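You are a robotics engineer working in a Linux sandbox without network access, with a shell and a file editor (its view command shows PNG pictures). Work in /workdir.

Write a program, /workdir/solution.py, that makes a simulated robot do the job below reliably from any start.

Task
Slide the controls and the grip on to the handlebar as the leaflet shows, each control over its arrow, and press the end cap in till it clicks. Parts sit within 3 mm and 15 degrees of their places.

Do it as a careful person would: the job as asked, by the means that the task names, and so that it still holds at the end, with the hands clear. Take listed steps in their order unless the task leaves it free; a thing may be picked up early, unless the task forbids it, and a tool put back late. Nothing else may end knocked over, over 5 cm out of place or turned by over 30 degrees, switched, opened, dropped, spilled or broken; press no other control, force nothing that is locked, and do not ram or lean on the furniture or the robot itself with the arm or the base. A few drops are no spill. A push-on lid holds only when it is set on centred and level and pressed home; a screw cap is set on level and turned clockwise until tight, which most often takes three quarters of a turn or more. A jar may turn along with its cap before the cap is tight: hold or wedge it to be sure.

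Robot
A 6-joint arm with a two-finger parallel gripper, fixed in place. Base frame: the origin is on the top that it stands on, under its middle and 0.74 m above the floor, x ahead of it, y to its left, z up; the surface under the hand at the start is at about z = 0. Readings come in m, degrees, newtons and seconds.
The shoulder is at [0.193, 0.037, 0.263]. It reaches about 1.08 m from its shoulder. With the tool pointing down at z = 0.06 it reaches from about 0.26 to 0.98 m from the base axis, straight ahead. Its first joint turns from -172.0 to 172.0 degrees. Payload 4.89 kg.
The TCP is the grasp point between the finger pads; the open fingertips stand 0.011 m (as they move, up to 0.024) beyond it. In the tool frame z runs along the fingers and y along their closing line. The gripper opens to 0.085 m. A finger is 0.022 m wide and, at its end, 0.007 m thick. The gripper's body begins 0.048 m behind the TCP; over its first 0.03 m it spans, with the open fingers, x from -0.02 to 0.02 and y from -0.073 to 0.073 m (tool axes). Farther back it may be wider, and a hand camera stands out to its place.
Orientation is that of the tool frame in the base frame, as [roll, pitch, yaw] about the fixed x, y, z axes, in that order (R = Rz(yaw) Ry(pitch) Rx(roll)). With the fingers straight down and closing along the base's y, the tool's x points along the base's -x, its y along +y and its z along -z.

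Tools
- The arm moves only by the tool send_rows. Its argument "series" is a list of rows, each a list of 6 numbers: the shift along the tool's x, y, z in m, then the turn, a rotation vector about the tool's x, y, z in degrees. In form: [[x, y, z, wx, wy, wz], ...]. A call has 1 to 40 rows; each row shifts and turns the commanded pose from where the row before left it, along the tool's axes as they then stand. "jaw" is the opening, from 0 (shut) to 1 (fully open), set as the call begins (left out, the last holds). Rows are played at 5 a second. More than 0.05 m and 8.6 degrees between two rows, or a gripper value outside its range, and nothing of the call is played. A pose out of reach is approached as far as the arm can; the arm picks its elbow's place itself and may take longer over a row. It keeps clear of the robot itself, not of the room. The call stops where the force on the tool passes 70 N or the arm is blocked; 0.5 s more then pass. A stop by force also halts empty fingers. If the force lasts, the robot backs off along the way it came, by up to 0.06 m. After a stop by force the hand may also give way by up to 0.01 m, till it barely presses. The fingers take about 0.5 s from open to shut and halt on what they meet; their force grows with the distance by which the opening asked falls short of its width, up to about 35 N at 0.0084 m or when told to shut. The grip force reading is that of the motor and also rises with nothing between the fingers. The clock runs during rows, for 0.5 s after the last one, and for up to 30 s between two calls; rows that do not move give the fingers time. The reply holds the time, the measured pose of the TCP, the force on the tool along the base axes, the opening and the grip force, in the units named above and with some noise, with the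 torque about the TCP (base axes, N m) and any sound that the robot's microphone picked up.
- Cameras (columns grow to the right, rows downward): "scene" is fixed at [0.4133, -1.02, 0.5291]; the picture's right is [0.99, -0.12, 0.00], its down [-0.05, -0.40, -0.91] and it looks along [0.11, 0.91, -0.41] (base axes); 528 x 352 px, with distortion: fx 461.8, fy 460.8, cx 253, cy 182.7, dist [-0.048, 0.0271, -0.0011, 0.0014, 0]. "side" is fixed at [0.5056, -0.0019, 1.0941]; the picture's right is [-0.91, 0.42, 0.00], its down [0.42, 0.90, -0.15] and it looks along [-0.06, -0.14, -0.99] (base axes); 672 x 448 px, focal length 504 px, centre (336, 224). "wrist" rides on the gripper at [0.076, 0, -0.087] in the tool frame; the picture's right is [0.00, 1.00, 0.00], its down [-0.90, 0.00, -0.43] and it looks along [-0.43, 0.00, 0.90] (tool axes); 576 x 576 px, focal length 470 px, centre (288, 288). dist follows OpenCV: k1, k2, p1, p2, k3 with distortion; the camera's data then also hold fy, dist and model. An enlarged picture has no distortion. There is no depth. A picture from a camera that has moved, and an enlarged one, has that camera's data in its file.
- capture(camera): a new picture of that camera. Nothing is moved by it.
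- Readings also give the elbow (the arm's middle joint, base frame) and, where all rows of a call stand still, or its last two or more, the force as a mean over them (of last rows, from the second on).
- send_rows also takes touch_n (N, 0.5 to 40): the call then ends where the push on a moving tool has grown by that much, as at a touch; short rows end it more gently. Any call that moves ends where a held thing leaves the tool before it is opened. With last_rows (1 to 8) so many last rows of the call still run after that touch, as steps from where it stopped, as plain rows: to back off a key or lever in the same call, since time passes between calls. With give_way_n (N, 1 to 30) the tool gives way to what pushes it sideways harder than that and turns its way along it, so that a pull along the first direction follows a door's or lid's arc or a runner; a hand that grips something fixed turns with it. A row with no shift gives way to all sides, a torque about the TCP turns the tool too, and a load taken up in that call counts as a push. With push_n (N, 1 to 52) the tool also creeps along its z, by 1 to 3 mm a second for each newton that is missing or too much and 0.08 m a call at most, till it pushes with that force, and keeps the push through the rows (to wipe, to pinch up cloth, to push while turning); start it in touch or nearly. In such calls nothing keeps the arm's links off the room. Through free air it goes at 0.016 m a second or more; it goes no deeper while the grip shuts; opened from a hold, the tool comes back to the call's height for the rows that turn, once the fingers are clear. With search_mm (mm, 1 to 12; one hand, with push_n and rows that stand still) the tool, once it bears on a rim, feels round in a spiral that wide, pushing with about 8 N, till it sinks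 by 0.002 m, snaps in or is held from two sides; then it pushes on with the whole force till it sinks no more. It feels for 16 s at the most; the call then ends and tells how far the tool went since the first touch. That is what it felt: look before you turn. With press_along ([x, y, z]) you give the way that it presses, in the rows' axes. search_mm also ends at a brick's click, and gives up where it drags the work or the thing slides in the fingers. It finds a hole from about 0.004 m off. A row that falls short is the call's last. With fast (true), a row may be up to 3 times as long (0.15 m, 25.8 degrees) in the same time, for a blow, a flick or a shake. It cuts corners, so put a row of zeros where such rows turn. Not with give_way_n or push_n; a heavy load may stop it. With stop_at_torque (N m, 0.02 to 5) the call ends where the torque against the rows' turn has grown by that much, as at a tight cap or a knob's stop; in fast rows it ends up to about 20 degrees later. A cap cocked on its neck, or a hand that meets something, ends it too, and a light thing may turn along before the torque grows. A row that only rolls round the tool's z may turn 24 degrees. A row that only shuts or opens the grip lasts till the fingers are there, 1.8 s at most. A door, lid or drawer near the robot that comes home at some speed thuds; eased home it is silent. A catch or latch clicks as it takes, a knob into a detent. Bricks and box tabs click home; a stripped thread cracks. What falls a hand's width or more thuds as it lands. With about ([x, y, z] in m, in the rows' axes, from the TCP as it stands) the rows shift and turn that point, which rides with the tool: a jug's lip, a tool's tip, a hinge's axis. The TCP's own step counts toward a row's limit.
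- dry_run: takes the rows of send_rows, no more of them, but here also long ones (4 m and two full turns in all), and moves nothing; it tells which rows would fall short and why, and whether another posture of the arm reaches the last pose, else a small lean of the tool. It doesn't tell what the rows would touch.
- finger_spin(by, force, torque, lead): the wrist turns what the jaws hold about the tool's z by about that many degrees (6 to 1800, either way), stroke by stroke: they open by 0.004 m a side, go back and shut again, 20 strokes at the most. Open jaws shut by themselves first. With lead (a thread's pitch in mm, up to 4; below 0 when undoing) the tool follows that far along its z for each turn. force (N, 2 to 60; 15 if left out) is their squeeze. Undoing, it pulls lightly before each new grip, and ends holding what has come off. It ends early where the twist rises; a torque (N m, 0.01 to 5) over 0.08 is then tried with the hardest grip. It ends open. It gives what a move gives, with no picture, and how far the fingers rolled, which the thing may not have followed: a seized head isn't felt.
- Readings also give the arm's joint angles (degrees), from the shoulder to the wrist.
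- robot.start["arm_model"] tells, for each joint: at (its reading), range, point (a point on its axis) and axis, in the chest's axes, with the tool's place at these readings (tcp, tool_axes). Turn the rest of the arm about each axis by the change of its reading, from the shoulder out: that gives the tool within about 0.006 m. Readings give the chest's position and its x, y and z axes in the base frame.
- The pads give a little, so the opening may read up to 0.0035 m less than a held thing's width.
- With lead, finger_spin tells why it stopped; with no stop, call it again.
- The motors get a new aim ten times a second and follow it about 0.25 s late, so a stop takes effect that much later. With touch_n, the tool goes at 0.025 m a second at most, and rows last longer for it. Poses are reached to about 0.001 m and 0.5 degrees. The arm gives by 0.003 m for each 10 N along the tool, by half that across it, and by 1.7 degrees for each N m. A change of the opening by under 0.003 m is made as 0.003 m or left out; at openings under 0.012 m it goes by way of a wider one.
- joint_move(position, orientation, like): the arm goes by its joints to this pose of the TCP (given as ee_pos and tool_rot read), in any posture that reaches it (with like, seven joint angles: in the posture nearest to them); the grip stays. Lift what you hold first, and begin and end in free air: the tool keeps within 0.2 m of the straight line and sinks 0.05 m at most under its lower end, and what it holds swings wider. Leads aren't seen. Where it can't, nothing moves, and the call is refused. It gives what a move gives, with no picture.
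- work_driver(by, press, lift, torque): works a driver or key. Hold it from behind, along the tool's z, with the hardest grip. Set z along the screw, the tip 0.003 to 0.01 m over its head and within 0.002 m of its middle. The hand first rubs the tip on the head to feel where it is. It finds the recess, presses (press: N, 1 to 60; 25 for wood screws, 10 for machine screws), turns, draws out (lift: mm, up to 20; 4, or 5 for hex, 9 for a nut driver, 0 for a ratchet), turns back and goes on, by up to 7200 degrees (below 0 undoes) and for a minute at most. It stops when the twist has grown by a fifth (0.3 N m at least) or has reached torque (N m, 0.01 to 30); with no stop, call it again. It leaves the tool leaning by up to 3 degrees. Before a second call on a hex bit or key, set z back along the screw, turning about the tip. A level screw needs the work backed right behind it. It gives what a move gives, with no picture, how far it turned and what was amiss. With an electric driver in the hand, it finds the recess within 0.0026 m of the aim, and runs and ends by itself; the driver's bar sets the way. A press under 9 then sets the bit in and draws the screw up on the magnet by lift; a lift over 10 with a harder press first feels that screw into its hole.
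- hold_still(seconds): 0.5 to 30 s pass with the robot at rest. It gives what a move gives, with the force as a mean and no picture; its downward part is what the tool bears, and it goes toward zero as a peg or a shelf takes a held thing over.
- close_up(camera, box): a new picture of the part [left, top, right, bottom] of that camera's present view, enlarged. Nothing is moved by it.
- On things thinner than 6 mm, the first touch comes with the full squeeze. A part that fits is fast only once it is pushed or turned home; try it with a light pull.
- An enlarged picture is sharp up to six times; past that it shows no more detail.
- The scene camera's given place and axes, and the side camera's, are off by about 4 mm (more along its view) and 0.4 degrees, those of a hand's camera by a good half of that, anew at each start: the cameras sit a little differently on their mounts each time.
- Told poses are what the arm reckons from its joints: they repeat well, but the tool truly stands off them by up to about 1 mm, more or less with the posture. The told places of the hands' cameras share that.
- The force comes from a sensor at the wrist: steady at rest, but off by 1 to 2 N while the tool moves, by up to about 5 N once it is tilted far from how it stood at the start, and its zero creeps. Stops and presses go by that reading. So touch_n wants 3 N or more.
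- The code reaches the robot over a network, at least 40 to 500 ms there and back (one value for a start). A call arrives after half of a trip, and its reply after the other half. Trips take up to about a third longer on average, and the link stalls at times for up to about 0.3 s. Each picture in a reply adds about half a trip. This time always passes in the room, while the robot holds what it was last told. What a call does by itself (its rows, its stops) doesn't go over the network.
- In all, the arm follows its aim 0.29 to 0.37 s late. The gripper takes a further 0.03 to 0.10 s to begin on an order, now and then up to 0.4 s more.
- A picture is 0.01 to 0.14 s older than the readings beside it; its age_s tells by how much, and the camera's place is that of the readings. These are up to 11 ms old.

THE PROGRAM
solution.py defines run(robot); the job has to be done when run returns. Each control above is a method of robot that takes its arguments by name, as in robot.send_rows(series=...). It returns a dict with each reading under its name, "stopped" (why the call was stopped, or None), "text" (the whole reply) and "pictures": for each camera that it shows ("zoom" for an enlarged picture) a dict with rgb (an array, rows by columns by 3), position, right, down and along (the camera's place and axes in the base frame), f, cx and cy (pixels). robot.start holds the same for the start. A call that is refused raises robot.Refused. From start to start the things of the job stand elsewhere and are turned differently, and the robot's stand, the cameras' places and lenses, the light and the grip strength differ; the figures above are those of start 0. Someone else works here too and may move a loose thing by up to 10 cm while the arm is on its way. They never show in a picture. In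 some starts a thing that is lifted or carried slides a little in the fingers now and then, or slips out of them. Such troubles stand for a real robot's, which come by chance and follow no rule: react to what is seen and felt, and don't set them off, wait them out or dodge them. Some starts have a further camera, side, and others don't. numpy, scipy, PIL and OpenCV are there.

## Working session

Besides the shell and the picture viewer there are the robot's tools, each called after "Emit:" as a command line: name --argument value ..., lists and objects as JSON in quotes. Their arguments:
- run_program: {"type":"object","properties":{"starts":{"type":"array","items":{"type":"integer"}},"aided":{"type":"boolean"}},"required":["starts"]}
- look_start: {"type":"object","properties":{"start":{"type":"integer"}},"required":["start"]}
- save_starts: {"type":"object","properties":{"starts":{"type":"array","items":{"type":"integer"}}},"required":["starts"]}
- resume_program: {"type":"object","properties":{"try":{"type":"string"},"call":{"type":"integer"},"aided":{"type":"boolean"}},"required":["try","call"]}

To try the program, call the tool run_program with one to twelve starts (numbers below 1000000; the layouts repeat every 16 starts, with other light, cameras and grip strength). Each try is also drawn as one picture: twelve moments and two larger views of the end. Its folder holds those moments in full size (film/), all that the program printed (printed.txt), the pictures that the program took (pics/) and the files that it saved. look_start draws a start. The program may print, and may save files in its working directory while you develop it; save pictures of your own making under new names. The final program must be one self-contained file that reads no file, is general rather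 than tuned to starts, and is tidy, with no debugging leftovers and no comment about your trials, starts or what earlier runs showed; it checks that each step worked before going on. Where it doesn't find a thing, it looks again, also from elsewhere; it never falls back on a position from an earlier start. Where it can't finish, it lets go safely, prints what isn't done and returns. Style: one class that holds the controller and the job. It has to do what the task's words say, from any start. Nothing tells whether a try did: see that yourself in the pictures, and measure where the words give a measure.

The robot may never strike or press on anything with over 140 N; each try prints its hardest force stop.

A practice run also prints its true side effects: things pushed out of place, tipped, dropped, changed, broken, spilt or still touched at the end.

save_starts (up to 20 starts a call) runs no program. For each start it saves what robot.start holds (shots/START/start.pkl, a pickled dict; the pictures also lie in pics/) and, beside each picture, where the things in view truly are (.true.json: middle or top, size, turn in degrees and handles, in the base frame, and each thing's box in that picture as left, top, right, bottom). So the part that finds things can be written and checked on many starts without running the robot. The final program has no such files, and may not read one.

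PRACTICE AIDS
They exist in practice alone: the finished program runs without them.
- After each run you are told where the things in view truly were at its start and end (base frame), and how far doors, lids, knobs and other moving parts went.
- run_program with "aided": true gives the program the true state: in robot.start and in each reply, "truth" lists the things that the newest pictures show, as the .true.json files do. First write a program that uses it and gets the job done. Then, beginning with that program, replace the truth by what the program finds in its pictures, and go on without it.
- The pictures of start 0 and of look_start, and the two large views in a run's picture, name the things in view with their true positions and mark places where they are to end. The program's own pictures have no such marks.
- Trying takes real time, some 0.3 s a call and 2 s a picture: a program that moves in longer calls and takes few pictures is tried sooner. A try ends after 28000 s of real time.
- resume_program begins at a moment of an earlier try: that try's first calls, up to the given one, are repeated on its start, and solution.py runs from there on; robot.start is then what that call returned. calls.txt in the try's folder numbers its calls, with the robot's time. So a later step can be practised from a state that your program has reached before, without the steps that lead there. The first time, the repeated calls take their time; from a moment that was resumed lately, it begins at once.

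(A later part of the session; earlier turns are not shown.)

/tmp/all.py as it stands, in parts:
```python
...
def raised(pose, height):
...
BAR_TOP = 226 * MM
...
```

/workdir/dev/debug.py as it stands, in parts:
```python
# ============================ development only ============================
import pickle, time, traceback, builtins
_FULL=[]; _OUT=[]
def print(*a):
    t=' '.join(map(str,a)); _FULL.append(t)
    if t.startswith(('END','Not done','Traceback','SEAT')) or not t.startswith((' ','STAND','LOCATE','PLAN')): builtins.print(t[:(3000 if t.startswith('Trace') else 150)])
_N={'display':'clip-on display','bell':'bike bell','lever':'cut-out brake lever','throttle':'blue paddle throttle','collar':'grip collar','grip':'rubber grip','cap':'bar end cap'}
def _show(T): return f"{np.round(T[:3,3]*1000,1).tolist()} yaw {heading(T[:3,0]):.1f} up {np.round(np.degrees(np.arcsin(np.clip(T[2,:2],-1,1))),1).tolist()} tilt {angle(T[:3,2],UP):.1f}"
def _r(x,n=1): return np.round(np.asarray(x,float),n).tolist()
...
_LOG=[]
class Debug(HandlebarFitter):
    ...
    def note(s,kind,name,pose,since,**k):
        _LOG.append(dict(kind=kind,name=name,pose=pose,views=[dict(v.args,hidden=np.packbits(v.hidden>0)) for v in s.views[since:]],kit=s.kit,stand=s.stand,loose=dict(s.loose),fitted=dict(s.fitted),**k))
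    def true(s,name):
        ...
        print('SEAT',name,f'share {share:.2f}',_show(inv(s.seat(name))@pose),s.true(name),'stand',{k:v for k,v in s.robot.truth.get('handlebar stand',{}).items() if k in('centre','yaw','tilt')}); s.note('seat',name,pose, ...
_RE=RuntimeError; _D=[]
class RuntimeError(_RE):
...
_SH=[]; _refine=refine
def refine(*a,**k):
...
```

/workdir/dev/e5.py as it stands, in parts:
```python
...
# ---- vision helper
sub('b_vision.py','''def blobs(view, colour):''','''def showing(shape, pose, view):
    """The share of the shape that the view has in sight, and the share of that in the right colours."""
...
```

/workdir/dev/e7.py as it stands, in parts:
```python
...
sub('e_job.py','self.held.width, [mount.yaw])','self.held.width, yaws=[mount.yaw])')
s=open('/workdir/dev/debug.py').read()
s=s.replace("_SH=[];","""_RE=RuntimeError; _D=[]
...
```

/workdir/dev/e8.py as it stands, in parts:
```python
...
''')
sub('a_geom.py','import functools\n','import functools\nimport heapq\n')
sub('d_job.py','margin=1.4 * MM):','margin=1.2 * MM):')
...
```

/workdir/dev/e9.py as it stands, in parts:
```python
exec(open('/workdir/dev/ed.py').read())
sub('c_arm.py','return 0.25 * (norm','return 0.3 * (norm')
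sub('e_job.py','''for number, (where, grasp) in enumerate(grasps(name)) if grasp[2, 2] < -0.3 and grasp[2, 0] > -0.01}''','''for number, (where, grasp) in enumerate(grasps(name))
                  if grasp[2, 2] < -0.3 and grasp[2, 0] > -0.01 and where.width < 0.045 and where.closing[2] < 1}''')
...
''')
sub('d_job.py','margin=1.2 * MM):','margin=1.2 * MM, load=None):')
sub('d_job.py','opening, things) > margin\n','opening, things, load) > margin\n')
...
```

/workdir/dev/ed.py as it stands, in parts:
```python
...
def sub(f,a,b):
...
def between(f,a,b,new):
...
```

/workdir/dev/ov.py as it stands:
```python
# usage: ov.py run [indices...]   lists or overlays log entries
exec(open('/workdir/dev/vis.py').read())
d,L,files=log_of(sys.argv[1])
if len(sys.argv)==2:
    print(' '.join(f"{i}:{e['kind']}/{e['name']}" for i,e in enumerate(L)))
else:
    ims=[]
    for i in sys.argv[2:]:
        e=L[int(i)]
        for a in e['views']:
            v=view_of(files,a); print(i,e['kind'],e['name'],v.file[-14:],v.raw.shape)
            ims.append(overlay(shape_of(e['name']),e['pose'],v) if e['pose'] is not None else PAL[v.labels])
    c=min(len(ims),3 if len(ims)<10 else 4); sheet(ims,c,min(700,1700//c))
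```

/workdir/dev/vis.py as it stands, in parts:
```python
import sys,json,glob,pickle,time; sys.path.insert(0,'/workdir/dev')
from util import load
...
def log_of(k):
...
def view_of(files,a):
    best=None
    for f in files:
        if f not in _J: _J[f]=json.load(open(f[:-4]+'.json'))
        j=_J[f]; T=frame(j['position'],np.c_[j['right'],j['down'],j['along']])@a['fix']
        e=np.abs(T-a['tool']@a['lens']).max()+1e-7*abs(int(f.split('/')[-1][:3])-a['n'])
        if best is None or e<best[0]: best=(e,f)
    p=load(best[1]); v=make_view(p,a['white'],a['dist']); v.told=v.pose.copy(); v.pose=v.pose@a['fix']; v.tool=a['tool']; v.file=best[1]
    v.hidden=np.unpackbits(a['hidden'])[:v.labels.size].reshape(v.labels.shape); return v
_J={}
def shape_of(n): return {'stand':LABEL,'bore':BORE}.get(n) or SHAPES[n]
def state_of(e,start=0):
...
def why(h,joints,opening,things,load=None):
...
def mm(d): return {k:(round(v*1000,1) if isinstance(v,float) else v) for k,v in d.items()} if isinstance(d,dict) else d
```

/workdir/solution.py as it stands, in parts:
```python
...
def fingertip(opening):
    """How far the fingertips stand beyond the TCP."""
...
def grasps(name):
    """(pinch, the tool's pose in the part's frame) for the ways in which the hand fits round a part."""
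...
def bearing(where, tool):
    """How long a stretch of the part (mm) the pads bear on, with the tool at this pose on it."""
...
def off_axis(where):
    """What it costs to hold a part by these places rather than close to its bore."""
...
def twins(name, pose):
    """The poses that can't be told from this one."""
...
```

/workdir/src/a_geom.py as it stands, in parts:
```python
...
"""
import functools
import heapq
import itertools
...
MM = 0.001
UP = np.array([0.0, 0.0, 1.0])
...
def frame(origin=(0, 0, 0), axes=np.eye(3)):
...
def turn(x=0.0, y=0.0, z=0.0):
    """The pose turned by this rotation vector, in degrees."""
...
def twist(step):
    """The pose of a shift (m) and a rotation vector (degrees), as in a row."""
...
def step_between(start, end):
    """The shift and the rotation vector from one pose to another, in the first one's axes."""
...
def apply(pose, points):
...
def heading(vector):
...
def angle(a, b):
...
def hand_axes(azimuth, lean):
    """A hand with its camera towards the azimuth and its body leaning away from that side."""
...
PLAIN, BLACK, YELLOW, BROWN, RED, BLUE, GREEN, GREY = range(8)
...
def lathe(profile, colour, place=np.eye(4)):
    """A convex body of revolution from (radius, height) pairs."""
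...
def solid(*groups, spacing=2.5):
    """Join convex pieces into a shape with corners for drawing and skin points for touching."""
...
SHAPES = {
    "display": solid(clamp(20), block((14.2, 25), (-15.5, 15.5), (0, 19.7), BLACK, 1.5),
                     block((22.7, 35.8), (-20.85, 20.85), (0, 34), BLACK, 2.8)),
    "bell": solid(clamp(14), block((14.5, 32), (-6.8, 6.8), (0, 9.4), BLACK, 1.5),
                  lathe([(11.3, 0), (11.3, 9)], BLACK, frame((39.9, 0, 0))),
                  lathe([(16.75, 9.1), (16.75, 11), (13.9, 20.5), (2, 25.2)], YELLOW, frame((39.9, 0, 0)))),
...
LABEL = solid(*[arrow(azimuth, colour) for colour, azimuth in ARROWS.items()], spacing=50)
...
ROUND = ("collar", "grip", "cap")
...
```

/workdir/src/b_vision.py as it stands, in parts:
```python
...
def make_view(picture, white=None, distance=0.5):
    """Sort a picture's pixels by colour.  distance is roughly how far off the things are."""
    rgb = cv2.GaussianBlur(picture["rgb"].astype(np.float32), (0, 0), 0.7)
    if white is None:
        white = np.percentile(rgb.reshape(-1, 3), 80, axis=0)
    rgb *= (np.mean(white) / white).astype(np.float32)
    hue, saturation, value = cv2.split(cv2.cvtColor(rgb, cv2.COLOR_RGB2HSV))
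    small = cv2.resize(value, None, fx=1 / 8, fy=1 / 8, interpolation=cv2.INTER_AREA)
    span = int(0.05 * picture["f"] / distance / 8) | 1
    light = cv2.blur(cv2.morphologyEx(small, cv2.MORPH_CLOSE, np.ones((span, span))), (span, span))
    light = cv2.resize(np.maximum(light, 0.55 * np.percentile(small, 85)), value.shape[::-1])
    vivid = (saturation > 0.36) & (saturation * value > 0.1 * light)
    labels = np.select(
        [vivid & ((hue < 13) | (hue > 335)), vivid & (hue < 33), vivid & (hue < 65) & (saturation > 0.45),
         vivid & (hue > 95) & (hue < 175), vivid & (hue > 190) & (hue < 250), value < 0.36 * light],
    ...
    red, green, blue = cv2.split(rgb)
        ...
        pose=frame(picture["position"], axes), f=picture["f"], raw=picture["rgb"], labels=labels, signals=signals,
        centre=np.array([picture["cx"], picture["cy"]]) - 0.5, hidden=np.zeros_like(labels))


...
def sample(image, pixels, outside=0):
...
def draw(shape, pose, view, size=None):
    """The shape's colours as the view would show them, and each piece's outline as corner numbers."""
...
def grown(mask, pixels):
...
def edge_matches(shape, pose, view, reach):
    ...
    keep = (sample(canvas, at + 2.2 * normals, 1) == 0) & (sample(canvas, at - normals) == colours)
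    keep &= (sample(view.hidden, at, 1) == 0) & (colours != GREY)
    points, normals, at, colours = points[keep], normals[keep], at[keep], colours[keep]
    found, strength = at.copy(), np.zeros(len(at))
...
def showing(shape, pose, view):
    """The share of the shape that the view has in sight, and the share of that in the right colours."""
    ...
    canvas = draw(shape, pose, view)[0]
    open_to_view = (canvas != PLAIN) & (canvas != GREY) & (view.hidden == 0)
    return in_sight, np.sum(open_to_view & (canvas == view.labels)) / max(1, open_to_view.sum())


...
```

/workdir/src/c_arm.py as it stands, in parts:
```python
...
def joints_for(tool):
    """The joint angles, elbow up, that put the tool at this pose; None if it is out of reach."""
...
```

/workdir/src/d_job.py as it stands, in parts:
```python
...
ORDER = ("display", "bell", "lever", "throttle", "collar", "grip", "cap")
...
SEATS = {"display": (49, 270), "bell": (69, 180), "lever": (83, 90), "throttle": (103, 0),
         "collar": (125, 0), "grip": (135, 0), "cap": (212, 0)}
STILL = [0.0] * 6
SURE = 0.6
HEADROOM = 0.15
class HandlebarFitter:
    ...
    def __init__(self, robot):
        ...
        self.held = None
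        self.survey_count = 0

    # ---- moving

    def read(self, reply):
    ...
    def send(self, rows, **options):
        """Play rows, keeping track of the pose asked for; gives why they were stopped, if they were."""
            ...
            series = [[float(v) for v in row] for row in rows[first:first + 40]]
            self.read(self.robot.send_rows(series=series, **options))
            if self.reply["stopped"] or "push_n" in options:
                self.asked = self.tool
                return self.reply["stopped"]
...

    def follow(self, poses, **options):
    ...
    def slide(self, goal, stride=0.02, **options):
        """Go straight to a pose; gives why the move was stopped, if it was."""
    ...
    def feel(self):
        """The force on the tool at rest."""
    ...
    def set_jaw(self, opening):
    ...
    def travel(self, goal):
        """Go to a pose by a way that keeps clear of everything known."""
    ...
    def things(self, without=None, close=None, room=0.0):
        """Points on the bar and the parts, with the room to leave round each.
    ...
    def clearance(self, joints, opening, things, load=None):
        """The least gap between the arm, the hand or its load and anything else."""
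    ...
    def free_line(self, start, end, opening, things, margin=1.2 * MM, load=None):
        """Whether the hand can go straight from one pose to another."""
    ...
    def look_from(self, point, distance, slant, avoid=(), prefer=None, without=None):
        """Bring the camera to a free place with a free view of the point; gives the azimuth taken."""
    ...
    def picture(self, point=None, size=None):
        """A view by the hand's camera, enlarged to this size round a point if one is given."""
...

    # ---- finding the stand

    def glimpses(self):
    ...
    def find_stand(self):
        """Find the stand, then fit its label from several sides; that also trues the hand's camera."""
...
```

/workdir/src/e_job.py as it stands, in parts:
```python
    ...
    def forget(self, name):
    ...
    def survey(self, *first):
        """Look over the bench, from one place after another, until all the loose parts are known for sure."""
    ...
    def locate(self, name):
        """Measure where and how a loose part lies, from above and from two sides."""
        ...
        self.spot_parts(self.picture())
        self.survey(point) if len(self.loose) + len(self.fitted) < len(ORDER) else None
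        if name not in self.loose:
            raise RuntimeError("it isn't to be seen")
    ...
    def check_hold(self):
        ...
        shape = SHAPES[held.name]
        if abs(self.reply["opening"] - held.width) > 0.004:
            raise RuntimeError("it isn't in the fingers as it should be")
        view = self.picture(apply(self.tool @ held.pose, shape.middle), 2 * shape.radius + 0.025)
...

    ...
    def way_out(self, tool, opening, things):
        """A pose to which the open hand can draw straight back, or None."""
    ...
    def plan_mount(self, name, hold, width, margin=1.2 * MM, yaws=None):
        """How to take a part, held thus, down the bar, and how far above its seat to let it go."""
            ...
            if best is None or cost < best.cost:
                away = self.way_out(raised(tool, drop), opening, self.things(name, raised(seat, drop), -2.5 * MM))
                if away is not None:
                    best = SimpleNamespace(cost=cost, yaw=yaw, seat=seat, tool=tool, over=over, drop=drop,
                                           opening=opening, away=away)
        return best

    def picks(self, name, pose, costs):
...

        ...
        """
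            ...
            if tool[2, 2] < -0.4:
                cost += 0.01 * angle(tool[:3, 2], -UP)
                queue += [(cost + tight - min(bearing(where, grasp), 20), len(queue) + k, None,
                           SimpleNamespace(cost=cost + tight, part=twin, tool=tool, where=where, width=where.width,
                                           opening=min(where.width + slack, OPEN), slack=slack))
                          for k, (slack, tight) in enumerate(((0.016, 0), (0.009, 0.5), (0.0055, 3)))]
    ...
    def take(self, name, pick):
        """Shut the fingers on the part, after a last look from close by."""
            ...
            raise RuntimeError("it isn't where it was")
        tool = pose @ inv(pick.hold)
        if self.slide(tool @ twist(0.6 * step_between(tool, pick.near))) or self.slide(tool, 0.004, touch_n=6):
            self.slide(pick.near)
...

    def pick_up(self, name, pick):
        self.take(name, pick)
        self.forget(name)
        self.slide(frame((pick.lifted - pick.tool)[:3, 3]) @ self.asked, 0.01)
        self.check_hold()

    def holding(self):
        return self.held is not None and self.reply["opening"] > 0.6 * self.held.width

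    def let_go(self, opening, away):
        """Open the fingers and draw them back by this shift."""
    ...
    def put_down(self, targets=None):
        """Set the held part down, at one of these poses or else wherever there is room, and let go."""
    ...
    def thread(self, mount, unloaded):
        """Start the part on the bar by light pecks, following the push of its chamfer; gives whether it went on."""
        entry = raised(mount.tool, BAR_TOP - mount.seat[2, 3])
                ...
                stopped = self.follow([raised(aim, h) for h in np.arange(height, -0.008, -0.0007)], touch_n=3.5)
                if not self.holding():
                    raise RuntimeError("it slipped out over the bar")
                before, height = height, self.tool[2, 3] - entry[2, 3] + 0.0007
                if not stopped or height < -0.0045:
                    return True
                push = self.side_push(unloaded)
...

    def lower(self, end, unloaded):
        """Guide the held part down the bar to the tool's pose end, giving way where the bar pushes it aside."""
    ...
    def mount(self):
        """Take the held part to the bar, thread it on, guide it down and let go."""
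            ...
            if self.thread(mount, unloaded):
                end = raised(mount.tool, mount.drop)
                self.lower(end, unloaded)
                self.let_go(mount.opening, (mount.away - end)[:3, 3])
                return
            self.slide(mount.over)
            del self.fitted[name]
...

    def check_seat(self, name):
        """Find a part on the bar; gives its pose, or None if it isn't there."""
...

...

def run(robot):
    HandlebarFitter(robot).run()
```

View /workdir/runs/018_start3/film.png

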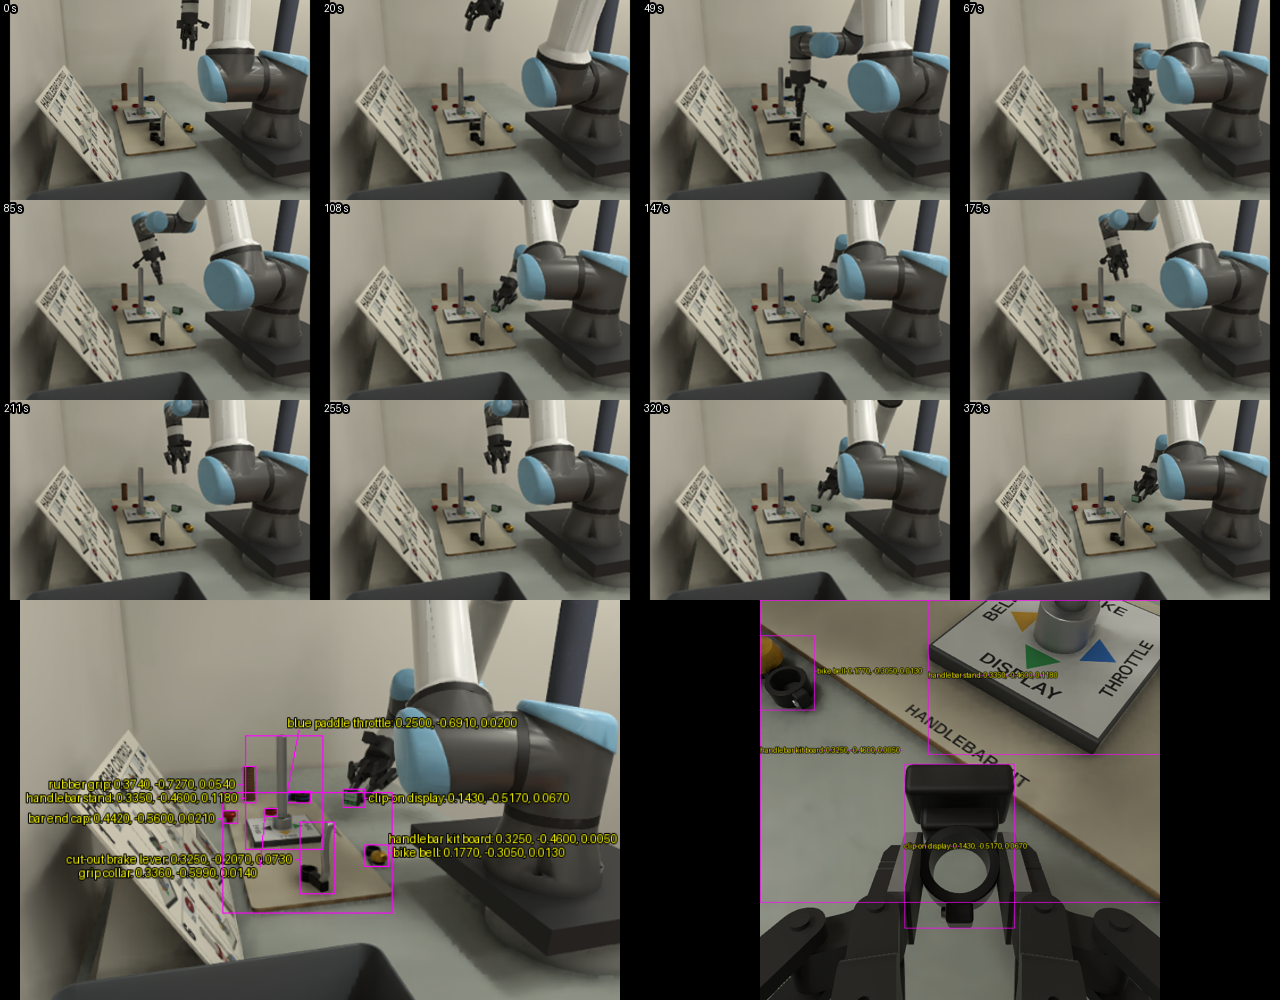

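```bash
cd /workdir; cat > dev/t16.py <<'E'
exec(open('/workdir/dev/vis.py').read())
d,L,files=log_of('/workdir/runs/018_start3')
e=[e for e in L if e['kind']=='error'][0]; h=state_of(e,3)
name='display'; hold=h.held.pose; w=h.held.width
seat=h.seat(name); tool=seat@inv(hold); over=raised(tool,BAR_TOP+.02-seat[2,3]); th=h.things(name)
print(joints_for(tool),joints_for(over))
for z in (0,0.004,0.01,0.02,0.05,0.1,0.15,0.19): print(z,mm(why(h,joints_for(raised(tool,z)),w+.008,th)))
print(h.plan_mount(name,hold,w))
E
python3 dev/t16.py
```

```text
[-55.74891365  44.30244434  92.70954415 101.98052008 130.43534968
 -42.74919478] [-55.74891365  28.87911129  84.84860065  78.69624353 130.43534968
 -42.74919478]
0 {'hand_room': np.float64(27.7), 'arm_room': np.float64(7.2), 'arm_things': np.float64(0.1), 'hand_things': np.float64(0.8), 'at': [-11.0, 22.0, 23.0], 'self': np.float64(18.4)}
0.004 {'hand_room': np.float64(31.7), 'arm_room': np.float64(9.2), 'arm_things': np.float64(3.0), 'hand_things': np.float64(4.7), 'at': [-14.0, 22.0, 25.0], 'self': np.float64(18.3)}
0.01 {'hand_room': np.float64(37.7), 'arm_room': np.float64(12.3), 'arm_things': np.float64(7.6), 'hand_things': np.float64(6.4), 'at': [95.0, 1.0, -76.0], 'self': np.float64(18.1)}
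0.02 {'hand_room': np.float64(47.7), 'arm_room': np.float64(17.5), 'arm_things': np.float64(15.7), 'hand_things': np.float64(6.4), 'at': [95.0, 1.0, -76.0], 'self': np.float64(17.7)}
0.05 {'hand_room': np.float64(76.5), 'arm_room': np.float64(33.3), 'arm_things': np.float64(42.5), 'hand_things': np.float64(7.3), 'at': [-10.0, 12.0, 21.0], 'self': np.float64(16.7)}
0.1 {'hand_room': np.float64(104.4), 'arm_room': np.float64(56.2), 'arm_things': np.float64(58.9), 'hand_things': np.float64(7.4), 'at': [10.0, 12.0, 7.0], 'self': np.float64(14.7)}
0.15 {'hand_room': np.float64(132.2), 'arm_room': np.float64(56.2), 'arm_things': np.float64(81.5), 'hand_things': np.float64(7.3), 'at': [10.0, 12.0, 6.0], 'self': np.float64(12.5)}
0.19 {'hand_room': np.float64(154.6), 'arm_room': np.float64(56.2), 'arm_things': np.float64(109.0), 'hand_things': np.float64(15.5), 'at': [-22.0, 12.0, 31.0], 'self': np.float64(10.6)}
None
```

```bash
cd /workdir; python3 dev/ov.py /workdir/runs/018_start0 | tr ' ' '\n' | grep -E "seat" | tr '\n' ' '; python3 dev/ov.py /workdir/runs/018_start0 $(python3 dev/ov.py /workdir/runs/018_start0 | tr ' ' '\n' | grep -E "seat" | cut -d: -f1); cat dev/ed.py; head -5 runs/018_start0/calls.txt
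```

```text
9:seat/display 16:seat/bell 27:seat/lever 34:seat/throttle 41:seat/collar 9 seat display s/064_zoom.png (576, 576, 3)
16 seat bell s/108_zoom.png (576, 576, 3)
27 seat lever s/173_zoom.png (576, 576, 3)
34 seat throttle s/208_zoom.png (576, 576, 3)
41 seat collar s/242_zoom.png (576, 576, 3)
import re
def sub(f,a,b):
    p='/workdir/src/'+f; s=open(p).read()
    assert s.count(a)==1,(f,s.count(a),a[:60]); open(p,'w').write(s.replace(a,b))
def between(f,a,b,new):
    p='/workdir/src/'+f; s=open(p).read()
    assert s.count(a)==1,(f,s.count(a),a); i=s.index(a); j=s.index(b,i+1) if b else len(s)
    open(p,'w').write(s[:i]+new+s[j:])
def method(f,name,new):
    """replace a def (function or method) by name"""
    p='/workdir/src/'+f; s=open(p).read()
    m=re.search(r'^( *)def '+name+r'\(',s,re.M); ind=m.group(1)
    e=re.search(r'\n+(?='+(ind+r'(def |# ----|@)|' if ind else '')+r'[^\s])',s[m.end():]); j=m.end()+e.start() if e else len(s.rstrip())
    open(p,'w').write(s[:m.start()]+new.strip('\n')+s[j:])
1 4.5 s send_rows
2 4.6 s capture
3 6.4 s send_rows
4 6.5 s close_up
5 10.3 s send_rows
```

View /workdir/pics/a.png

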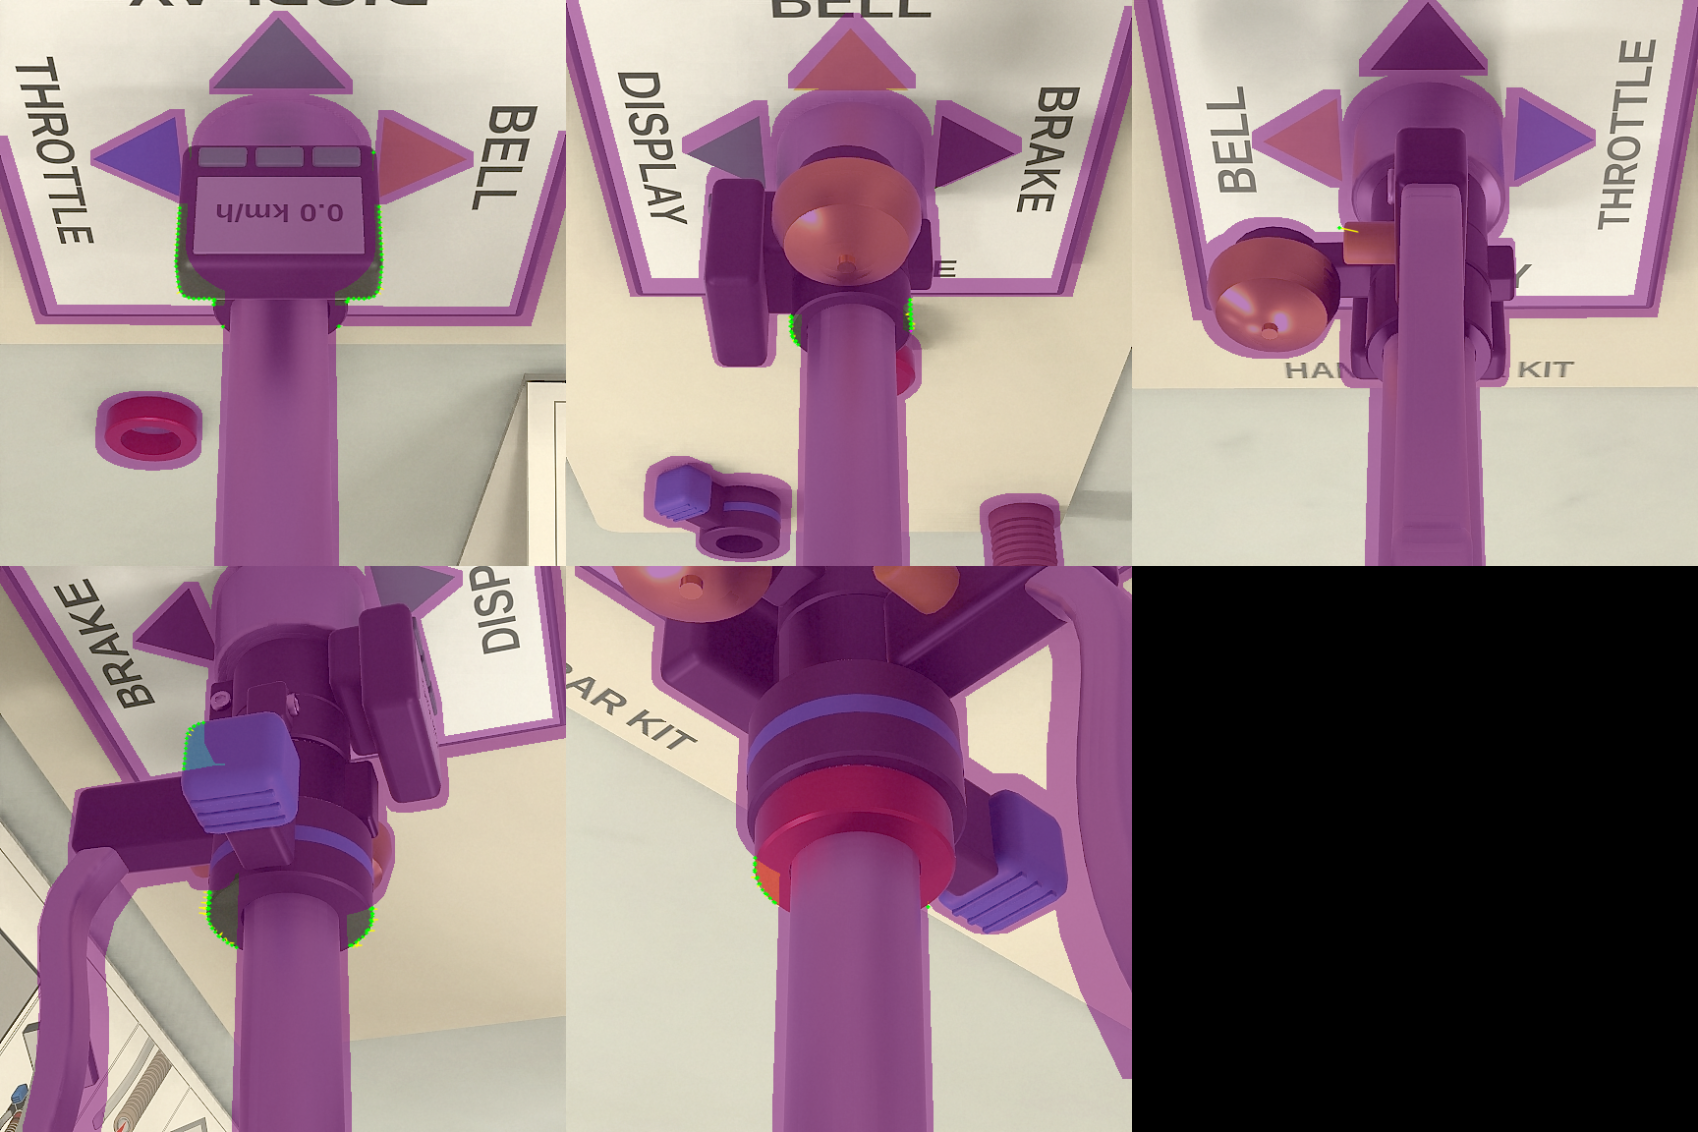

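```bash
cd /workdir; cat > dev/e10.py <<'E'
exec(open('/workdir/dev/ed.py').read())
sub('b_vision.py',"hidden=np.zeros_like(labels))","hidden=np.zeros_like(labels),\n        behind=np.zeros_like(labels))")
sub('b_vision.py',"    keep &= (sample(view.hidden, at, 1) == 0) & (colours != GREY)\n","    keep &= (sample(view.hidden, at, 1) == 0) & (sample(view.behind, at + 2.2 * normals) != colours) & (colours != GREY)\n")
sub('b_vision.py',"open_to_view = (canvas != PLAIN) & (canvas != GREY) & (view.hidden == 0)","open_to_view = (canvas != PLAIN) & (canvas != GREY) & (canvas != view.behind) & (view.hidden == 0)")
sub('d_job.py',"        self.survey_count = 0\n","        self.survey_count = 0\n        self.clicked = False\n        self.setbacks = collections.Counter()\n")
sub('a_geom.py',"import functools\n","import collections\nimport functools\n")
sub('d_job.py',"""    # ---- finding the stand
""","""    def mask_stack(self, view, name):
        \"\"\"For a part on the bar, mark what stands in front of it and the colours of what lies behind it.\"\"\"
        top = SEATS[name][0] + RING_HEIGHTS[name]
        above = solid(lathe([(11.1, min(top + 8, 225)), (11.1, 226)], GREY), spacing=200)
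        view.hidden = view.fingers | grown(draw(above, self.stand, view)[0] * (name not in ("grip", "cap")), 2)
        view.behind = draw(LABEL, self.stand, view)[0]
        for other, pose in {**self.loose, **self.fitted}.items():
            if other != name and apply(inv(view.pose) @ pose, SHAPES[other].corners)[:, 2].min() > 0.01:
                canvas = draw(SHAPES[other], pose, view)[0]
                in_front = (canvas == GREY) | (canvas > 0) & (other in self.fitted and SEATS[other][0] >= top)
                view.hidden |= grown(in_front, 0.004 * view.f)
                view.behind = np.where(canvas > 0, canvas, view.behind)
        view.behind = cv2.dilate(view.behind * (view.behind != GREY), np.ones((7, 7), np.uint8))
        return view

    # ---- finding the stand
""")
sub('d_job.py',"STILL = [0.0] * 6\n",'''RING_HEIGHTS = {"display": 20, "bell": 14, "lever": 20, "throttle": 22, "collar": 10, "grip": 90, "cap": 24}
STILL = [0.0] * 6
''')
sub('d_job.py',"""            self.read(self.robot.send_rows(series=series, **options))
""","""            self.read(self.robot.send_rows(series=series, **options))
            self.clicked |= "cap" in self.fitted and "click" in str(self.reply.get("heard"))
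""")
f='e_job.py'
sub(f,"""        self.survey(point) if len(self.loose) + len(self.fitted) < len(ORDER) else None
""","""        if len(self.loose) + len(self.fitted) < len(ORDER):
            self.survey(point)
""")
sub(f,"        if abs(self.reply[\"opening\"] - held.width) > 0.004:\n","        if not self.holding():\n")
sub(f,"""                away = self.way_out(raised(tool, drop), opening, self.things(name, raised(seat, drop), -2.5 * MM))
                if away is not None:
                    best = SimpleNamespace(cost=cost, yaw=yaw, seat=seat, tool=tool, over=over, drop=drop,
                                           opening=opening, away=away)
        return best
""","""                if self.way_off(name, raised(tool, drop), hold, opening) is not None:
                    best = SimpleNamespace(cost=cost, yaw=yaw, seat=seat, tool=tool, over=over, drop=drop, opening=opening)
        return best

    def way_off(self, name, tool, hold, opening):
        \"\"\"A pose to which the open hand can draw back from a part on the bar, or None.\"\"\"
        things = self.things(name, tool @ hold, -2.5 * MM)
        away, over = self.way_out(tool, opening, things), raised(tool, max(0.03, BAR_TOP + 0.03 - (tool @ hold)[2, 3]))
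        return over if away is None and self.free_line(tool, over, opening, things) else away

    def plan_turn(self, name, pose):
        \"\"\"How to grip a part on the bar and turn it to its arrow, or part of the way there.\"\"\"
        error = 0 if name in ROUND else heading((inv(pose) @ self.seat(name))[:3, 0])
        others = self.things(name)
        ranked = sorted(grasps(name), key=lambda grasp: off_axis(grasp[0]) - min(bearing(*grasp), 20))
        for share, (where, grasp) in itertools.product((1, 0.6, 0.3), ranked):
            for twin in [twin for twin in twins(name, pose) if twin[2, 2] > 0]:
                tool, opening = twin @ grasp, where.width + 0.008
                if tool[2, 0] < -0.2 or tool[2, 2] > -0.25 or bearing(where, grasp) < 5:
                    continue
                way = [raised(twin, 1.5 * MM) @ turn(z=yaw) @ grasp
                       for yaw in np.linspace(0, share * error, int(abs(share * error) / 4) + 2)]
                if all(self.clearance(joints_for(at), opening, others) > 1.5 * MM for at in [tool] + way[::-1]):
                    near = self.way_off(name, tool, inv(grasp), opening)
                    if near is not None and self.way_off(name, way[-1], inv(grasp), opening) is not None:
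                        end = way[-1]
                        while (end @ inv(grasp))[2, 3] > SEATS[name][0] * MM + MM and share == 1 \\
                                and self.clearance(joints_for(raised(end, -MM)), opening, others) > 2 * MM:
                            end = raised(end, -MM)
                        return SimpleNamespace(tool=tool, near=near, way=way, end=end, hold=inv(grasp),
                                               width=where.width, opening=opening)
        raise RuntimeError("the hand can't get at it on the bar")
""")
sub(f,"""                cost += 0.01 * angle(tool[:3, 2], -UP)
""","""                cost += 0.01 * angle(tool[:3, 2], -UP) + 3 * self.setbacks[name, number]
""")
sub(f,"""                           SimpleNamespace(cost=cost + tight, part=twin, tool=tool, where=where, width=where.width,
                                           opening""","""                           SimpleNamespace(cost=cost + tight, part=twin, tool=tool, where=where, width=where.width,
                                           number=number, opening""")
between(f,"        tool = pose @ inv(pick.hold)\n        if self.slide(tool @","    def pick_up(",'''        pick.tool = pose @ inv(pick.hold)
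        self.shut_on(name, pick)

    def shut_on(self, name, pick):
        """Bring the open fingers round the part and shut them; the rubber grip is only squeezed lightly."""
        tool = pick.tool
        if self.slide(tool @ twist(0.6 * step_between(tool, pick.near))) or self.slide(tool, 0.004, touch_n=6):
            self.slide(pick.near)
            raise RuntimeError("the fingers met something")
        self.set_jaw(pick.width - 0.008 if name == "grip" else 0)
        width = self.reply["opening"]
        if not max(pick.width - 0.003 * (1 + (name == "grip")), self.jaw) < width < pick.width + 0.003:
            self.set_jaw(pick.opening)
            self.slide(pick.near)
            raise RuntimeError("the fingers didn't shut on it")
        self.held = SimpleNamespace(name=name, pose=pick.hold, width=pick.width,
                                    least=max(width - 0.003, (width + self.jaw) / 2))
        self.held.pose = inv(self.tool) @ tool @ pick.hold

''')
sub(f,"""        self.take(name, pick)
        self.forget(name)
        self.slide(frame((pick.lifted - pick.tool)[:3, 3]) @ self.asked, 0.01)
""","""        lift = frame((pick.lifted - pick.tool)[:3, 3])
        self.take(name, pick)
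        self.forget(name)
        self.slide(lift @ self.asked, 0.01)
""")
sub(f,"""self.reply["opening"] > 0.6 * self.held.width""","""self.held.least < self.reply["opening"] < self.held.width + 0.004""")
sub(f,"""                if not self.holding():
                    raise RuntimeError("it slipped out over the bar")
                before, height = height, self.tool[2, 3] - entry[2, 3] + 0.0007
                if not stopped or height < -0.0045:
""","""                before, height = height, self.tool[2, 3] - entry[2, 3] + 0.0007
                if not stopped or height < -0.0045 or not self.holding():
""")
sub(f,'''following the push of its chamfer; gives whether it went on."""''','''following the push of its chamfer; gives whether that is over."""''')
sub(f,"""                end = raised(mount.tool, mount.drop)
                self.lower(end, unloaded)
                self.let_go(mount.opening, (mount.away - end)[:3, 3])
                return
""","""                self.lower(raised(mount.tool, mount.drop), unloaded)
                self.leave_on_bar(mount.opening)
                return
""")
between(f,"    def check_seat(","\n\ndef run(robot)",'''    def leave_on_bar(self, opening):
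        away = self.way_off(self.held.name, self.tool, self.held.pose, opening)
        self.let_go(opening, -0.06 * self.tool[:3, 2] if away is None else (away - self.tool)[:3, 3])

    def inspect(self, name):
        """Measure from two sides how a part sits on the bar; gives None if it isn't there."""
        seat, shape = self.seat(name), SHAPES[name]
        point, views, used = apply(seat, (0, 0, shape.middle[2] + 0.01)), [], []
        for side in (-40, 40):
            used.append(self.look_from(point, 0.28, 52, used, None if name in ROUND else heading(seat[:3, 0]) + side, name))
            views.append(self.mask_stack(self.picture(point, 0.16), name))
        pose, share = refine(shape, seat, views, (0.7, 0.7, 5, 2, 2, 8), (4, 2.5, 1.5, 1, 0.7))[:2]
        if share > 0.7:
            return pose
        views = [self.mask_stack(self.picture(), name)] + views
        starts = [raised(seat, high) @ turn(z=yaw) for high in np.arange(0, BAR_TOP - seat[2, 3], 0.006)
                  for yaw in range(0, 360, 360 if name in ROUND else 15)]
        starts.sort(key=lambda start: -sum(showing(shape, start, view)[1] for view in views))
        fits = [(pose, share)] + [refine(shape, start, views, (0.7, 0.7, 5, 2, 2, 8), (4, 2.5, 1.5, 1, 0.7))[:2]
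                                  for start in starts[:5]]
        pose, share = max(fits, key=lambda fit: fit[1])
        return pose if share > 0.5 else None

    def seated(self, name):
        """Whether the part was last seen close enough to its place."""
        error = inv(self.seat(name)) @ self.fitted[name]
        return error[2, 3] < 2.6 * MM and (name in ROUND or abs(heading(error[:3, 0])) < 8)

    def reseat(self, name):
        """Grip a part that is on the bar, turn it over its arrow and guide it down."""
        pose = self.fitted[name]
        pose = frame(np.r_[self.stand[:2, 3], pose[2, 3]]) @ turn(z=heading(pose[:3, 0]))
        plan = self.plan_turn(name, pose)
        self.set_jaw(plan.opening)
        self.travel(plan.near)
        unloaded = self.feel()
        self.shut_on(name, plan)
        if not self.follow(plan.way, touch_n=12):
            self.lower(plan.end, unloaded)
        self.fitted[name] = self.tool @ self.held.pose
        self.leave_on_bar(plan.opening)

    def press_cap(self):
        """Push the end cap home with the shut fingers, harder each time until it clicks."""
        self.set_jaw(0)
        top = apply(self.stand, (0, 0, self.fitted["cap"][2, 3] + RING_HEIGHTS["cap"] * MM))
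        things = self.things()
        options = [frame(top + (fingertip(0) + 0.02) * UP) @ hand_axes(azimuth, 0) for azimuth in range(0, 360, 30)]
        options = [tool for tool in options if self.clearance(joints_for(tool), 0, things) > 0.012]
        if not options:
            raise RuntimeError("the hand can't get over it")
        tool = min(options, key=lambda tool: np.abs(joints_for(tool) - self.joints).max())
        self.travel(tool)
        self.slide(raised(tool, -0.025), 0.002, touch_n=4)
        for force in (15, 30, 45):
            self.send([STILL] * 15, push_n=force)
            if self.clicked:
                break
        self.slide(raised(tool, 0.04))

    def fetch(self, name):
        """Take a loose part to the bar or, where no grip on it allows that, set it down in a better way."""
        self.locate(name)
        pick, targets = self.plan(name)
        self.setbacks[name, pick.number] += 1
        self.pick_up(name, pick)
        if targets:
            self.put_down(targets)
        else:
            self.mount()

    def fit(self, name):
        """Get one part on to its seat."""
        reason = "it doesn't stay at its place"
        for _ in range(14):
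            try:
                self.recover()
                if name not in self.fitted:
                    self.fetch(name)
                    continue
                pose = self.inspect(name)
                if pose is None:
                    del self.fitted[name]
                    continue
                self.fitted[name] = pose
                if name == "cap" and not self.clicked:
                    self.press_cap()
                elif self.seated(name):
                    return
                else:
                    self.reseat(name)
            except RuntimeError as error:
                reason = error
                print(f"{name}: {error}")
        raise RuntimeError(f"the {name} isn't fitted: {reason}")

    def recover(self):
        """After a setback, set down what the hand still holds."""
        if self.holding():
            self.put_down()
        self.held = None

    def run(self):
        try:
            self.find_stand()
            self.survey()
            for name in ORDER:
                self.fit(name)
        except RuntimeError as error:
            print(f"Not done: {error}")
''')
E
python3 dev/e10.py
python3 - <<'E'
s=open('/workdir/dev/debug.py').read()
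a=s.index("    def check_seat("); b=s.index("_RE=RuntimeError")
s=s[:a]+'''    def inspect(s,name):
        k=len(s.views); _SH.clear(); t=time.time(); pose=super().inspect(name)
        print('SEAT',name,'shares',_r(_SH,2),_show(inv(s.seat(name))@pose) if pose is not None else None,s.true(name),f'({time.time()-t:.0f}s)'); s.note('seat',name,pose if pose is not None else s.seat(name),k); return pose
    def plan_turn(s,name,pose):
        t=time.time(); p=super().plan_turn(name,pose); print('TURN',name,f'w {p.width*1000:.0f} lean {angle(p.tool[:3,2],-UP):.0f}',_show(inv(s.seat(name))@p.end@p.hold),f'({time.time()-t:.0f}s)'); return p
    def fit(s,name):
        _LOG.append(dict(kind='fit',name=name,pose=None,views=[],n=s.robot.n,state=_state(s))); print('  FIT',name,'call',s.robot.n,'t',s.reply['time']); super().fit(name)
def _state(s): return pickle.loads(pickle.dumps({k:v for k,v in s.__dict__.items() if k not in('robot','views','reply')}))
'''+s[b:]
s=s.replace("views=[dict(v.args,hidden=np.packbits(v.hidden>0)) for v in s.views[since:]]","views=[dict(v.args,hidden=np.packbits(v.hidden>0),behind=zlib.compress(v.behind.tobytes())) for v in s.views[since:]]").replace("import pickle, time","import zlib, pickle, time")
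s=s.replace("""    if t.startswith(('END','Not done','Traceback','SEAT')) or not t.startswith((' ','STAND','LOCATE','PLAN')): builtins""","""    if not t.startswith((' ','STAND','LOCATE','PLAN','SEAT')): builtins""")
open('/workdir/dev/debug.py','w').write(s)
s=open('/workdir/dev/vis.py').read()
s=s.replace("reshape(v.labels.shape); return v","reshape(v.labels.shape)\n    if 'behind' in a: v.behind=np.frombuffer(zlib.decompress(a['behind']),np.uint8).reshape(v.labels.shape).copy()\n    return v").replace("import sys,json","import zlib,sys,json")
open('/workdir/dev/vis.py','w').write(s)
E
bash dev/build.sh; cat dev/t12.py; python3 -m pyflakes solution.py 2>/dev/null | head
```

```text
1602 solution.py
exec(open('/workdir/dev/vis.py').read())
class R: pass
def world(i):
    d={}
    for j in (i,i+16,i+32,1 if i==13 else i):
      if j<36:
        for c in ['scene','side','wrist']:
            for o in json.load(open(f'shots/{j}/pics/000_{c}.true.json'))['things']:
                if j%16==i or o['name']=='handlebar stand': d[o['name']]=o
    r=R(); r.start=pickle.load(open(f'shots/{i}/start.pkl','rb')); h=HandlebarFitter(r)
    o=d['handlebar stand']; h.kit=h.stand=frame([*o['centre'][:2],0])@turn(z=o['yaw'])
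    for n,k in NAMES.items():
        t=d[k]; T=true_pose(n,t)
        if t['tilt']>=80: T=resting(SHAPES[n],(1,0,0) if t['tilt']<100 else (0,0,-1),t['yaw'],t['centre'],t['foot_top_z'][0])
        elif t['tilt']: T[2,3]=0.009
        h.loose[n]=T
    return h
if __name__=='__main__':
  for i in map(int,sys.argv[1:]):
    h=world(i); print('layout',i)
    for n in ORDER:
      for k in range(3):
        t=time.time()
        try: p,tg=h.plan(n)
        except RuntimeError as e: print('  ',n,'FAIL',e,round(time.time()-t,1)); break
        m=None if tg else h.plan_mount(n,p.hold,p.width)
        print('  ',n,f'cost {p.cost:.1f} lean {angle(p.tool[:3,2],-UP)*np.sign(p.tool[2,0]):.0f} az {heading(-(inv(p.hold))[:3,2]):.0f} open {(p.opening-p.width)*1000:.0f}','RESTAGE' if tg else (m and f'mount {m.cost:.1f} drop {m.drop*1000:.0f} lean {angle(m.tool[:3,2],-UP):.0f} q {np.round(joints_for(m.tool))}'),round(time.time()-t,1))
        if not tg: break
        h.loose[n]=h.plan_put(n,p.hold,p.width,tg).target; print('      to',show(inv(h.kit)@h.loose[n]))
      del h.loose[n]; h.fitted[n]=h.seat(n)
```

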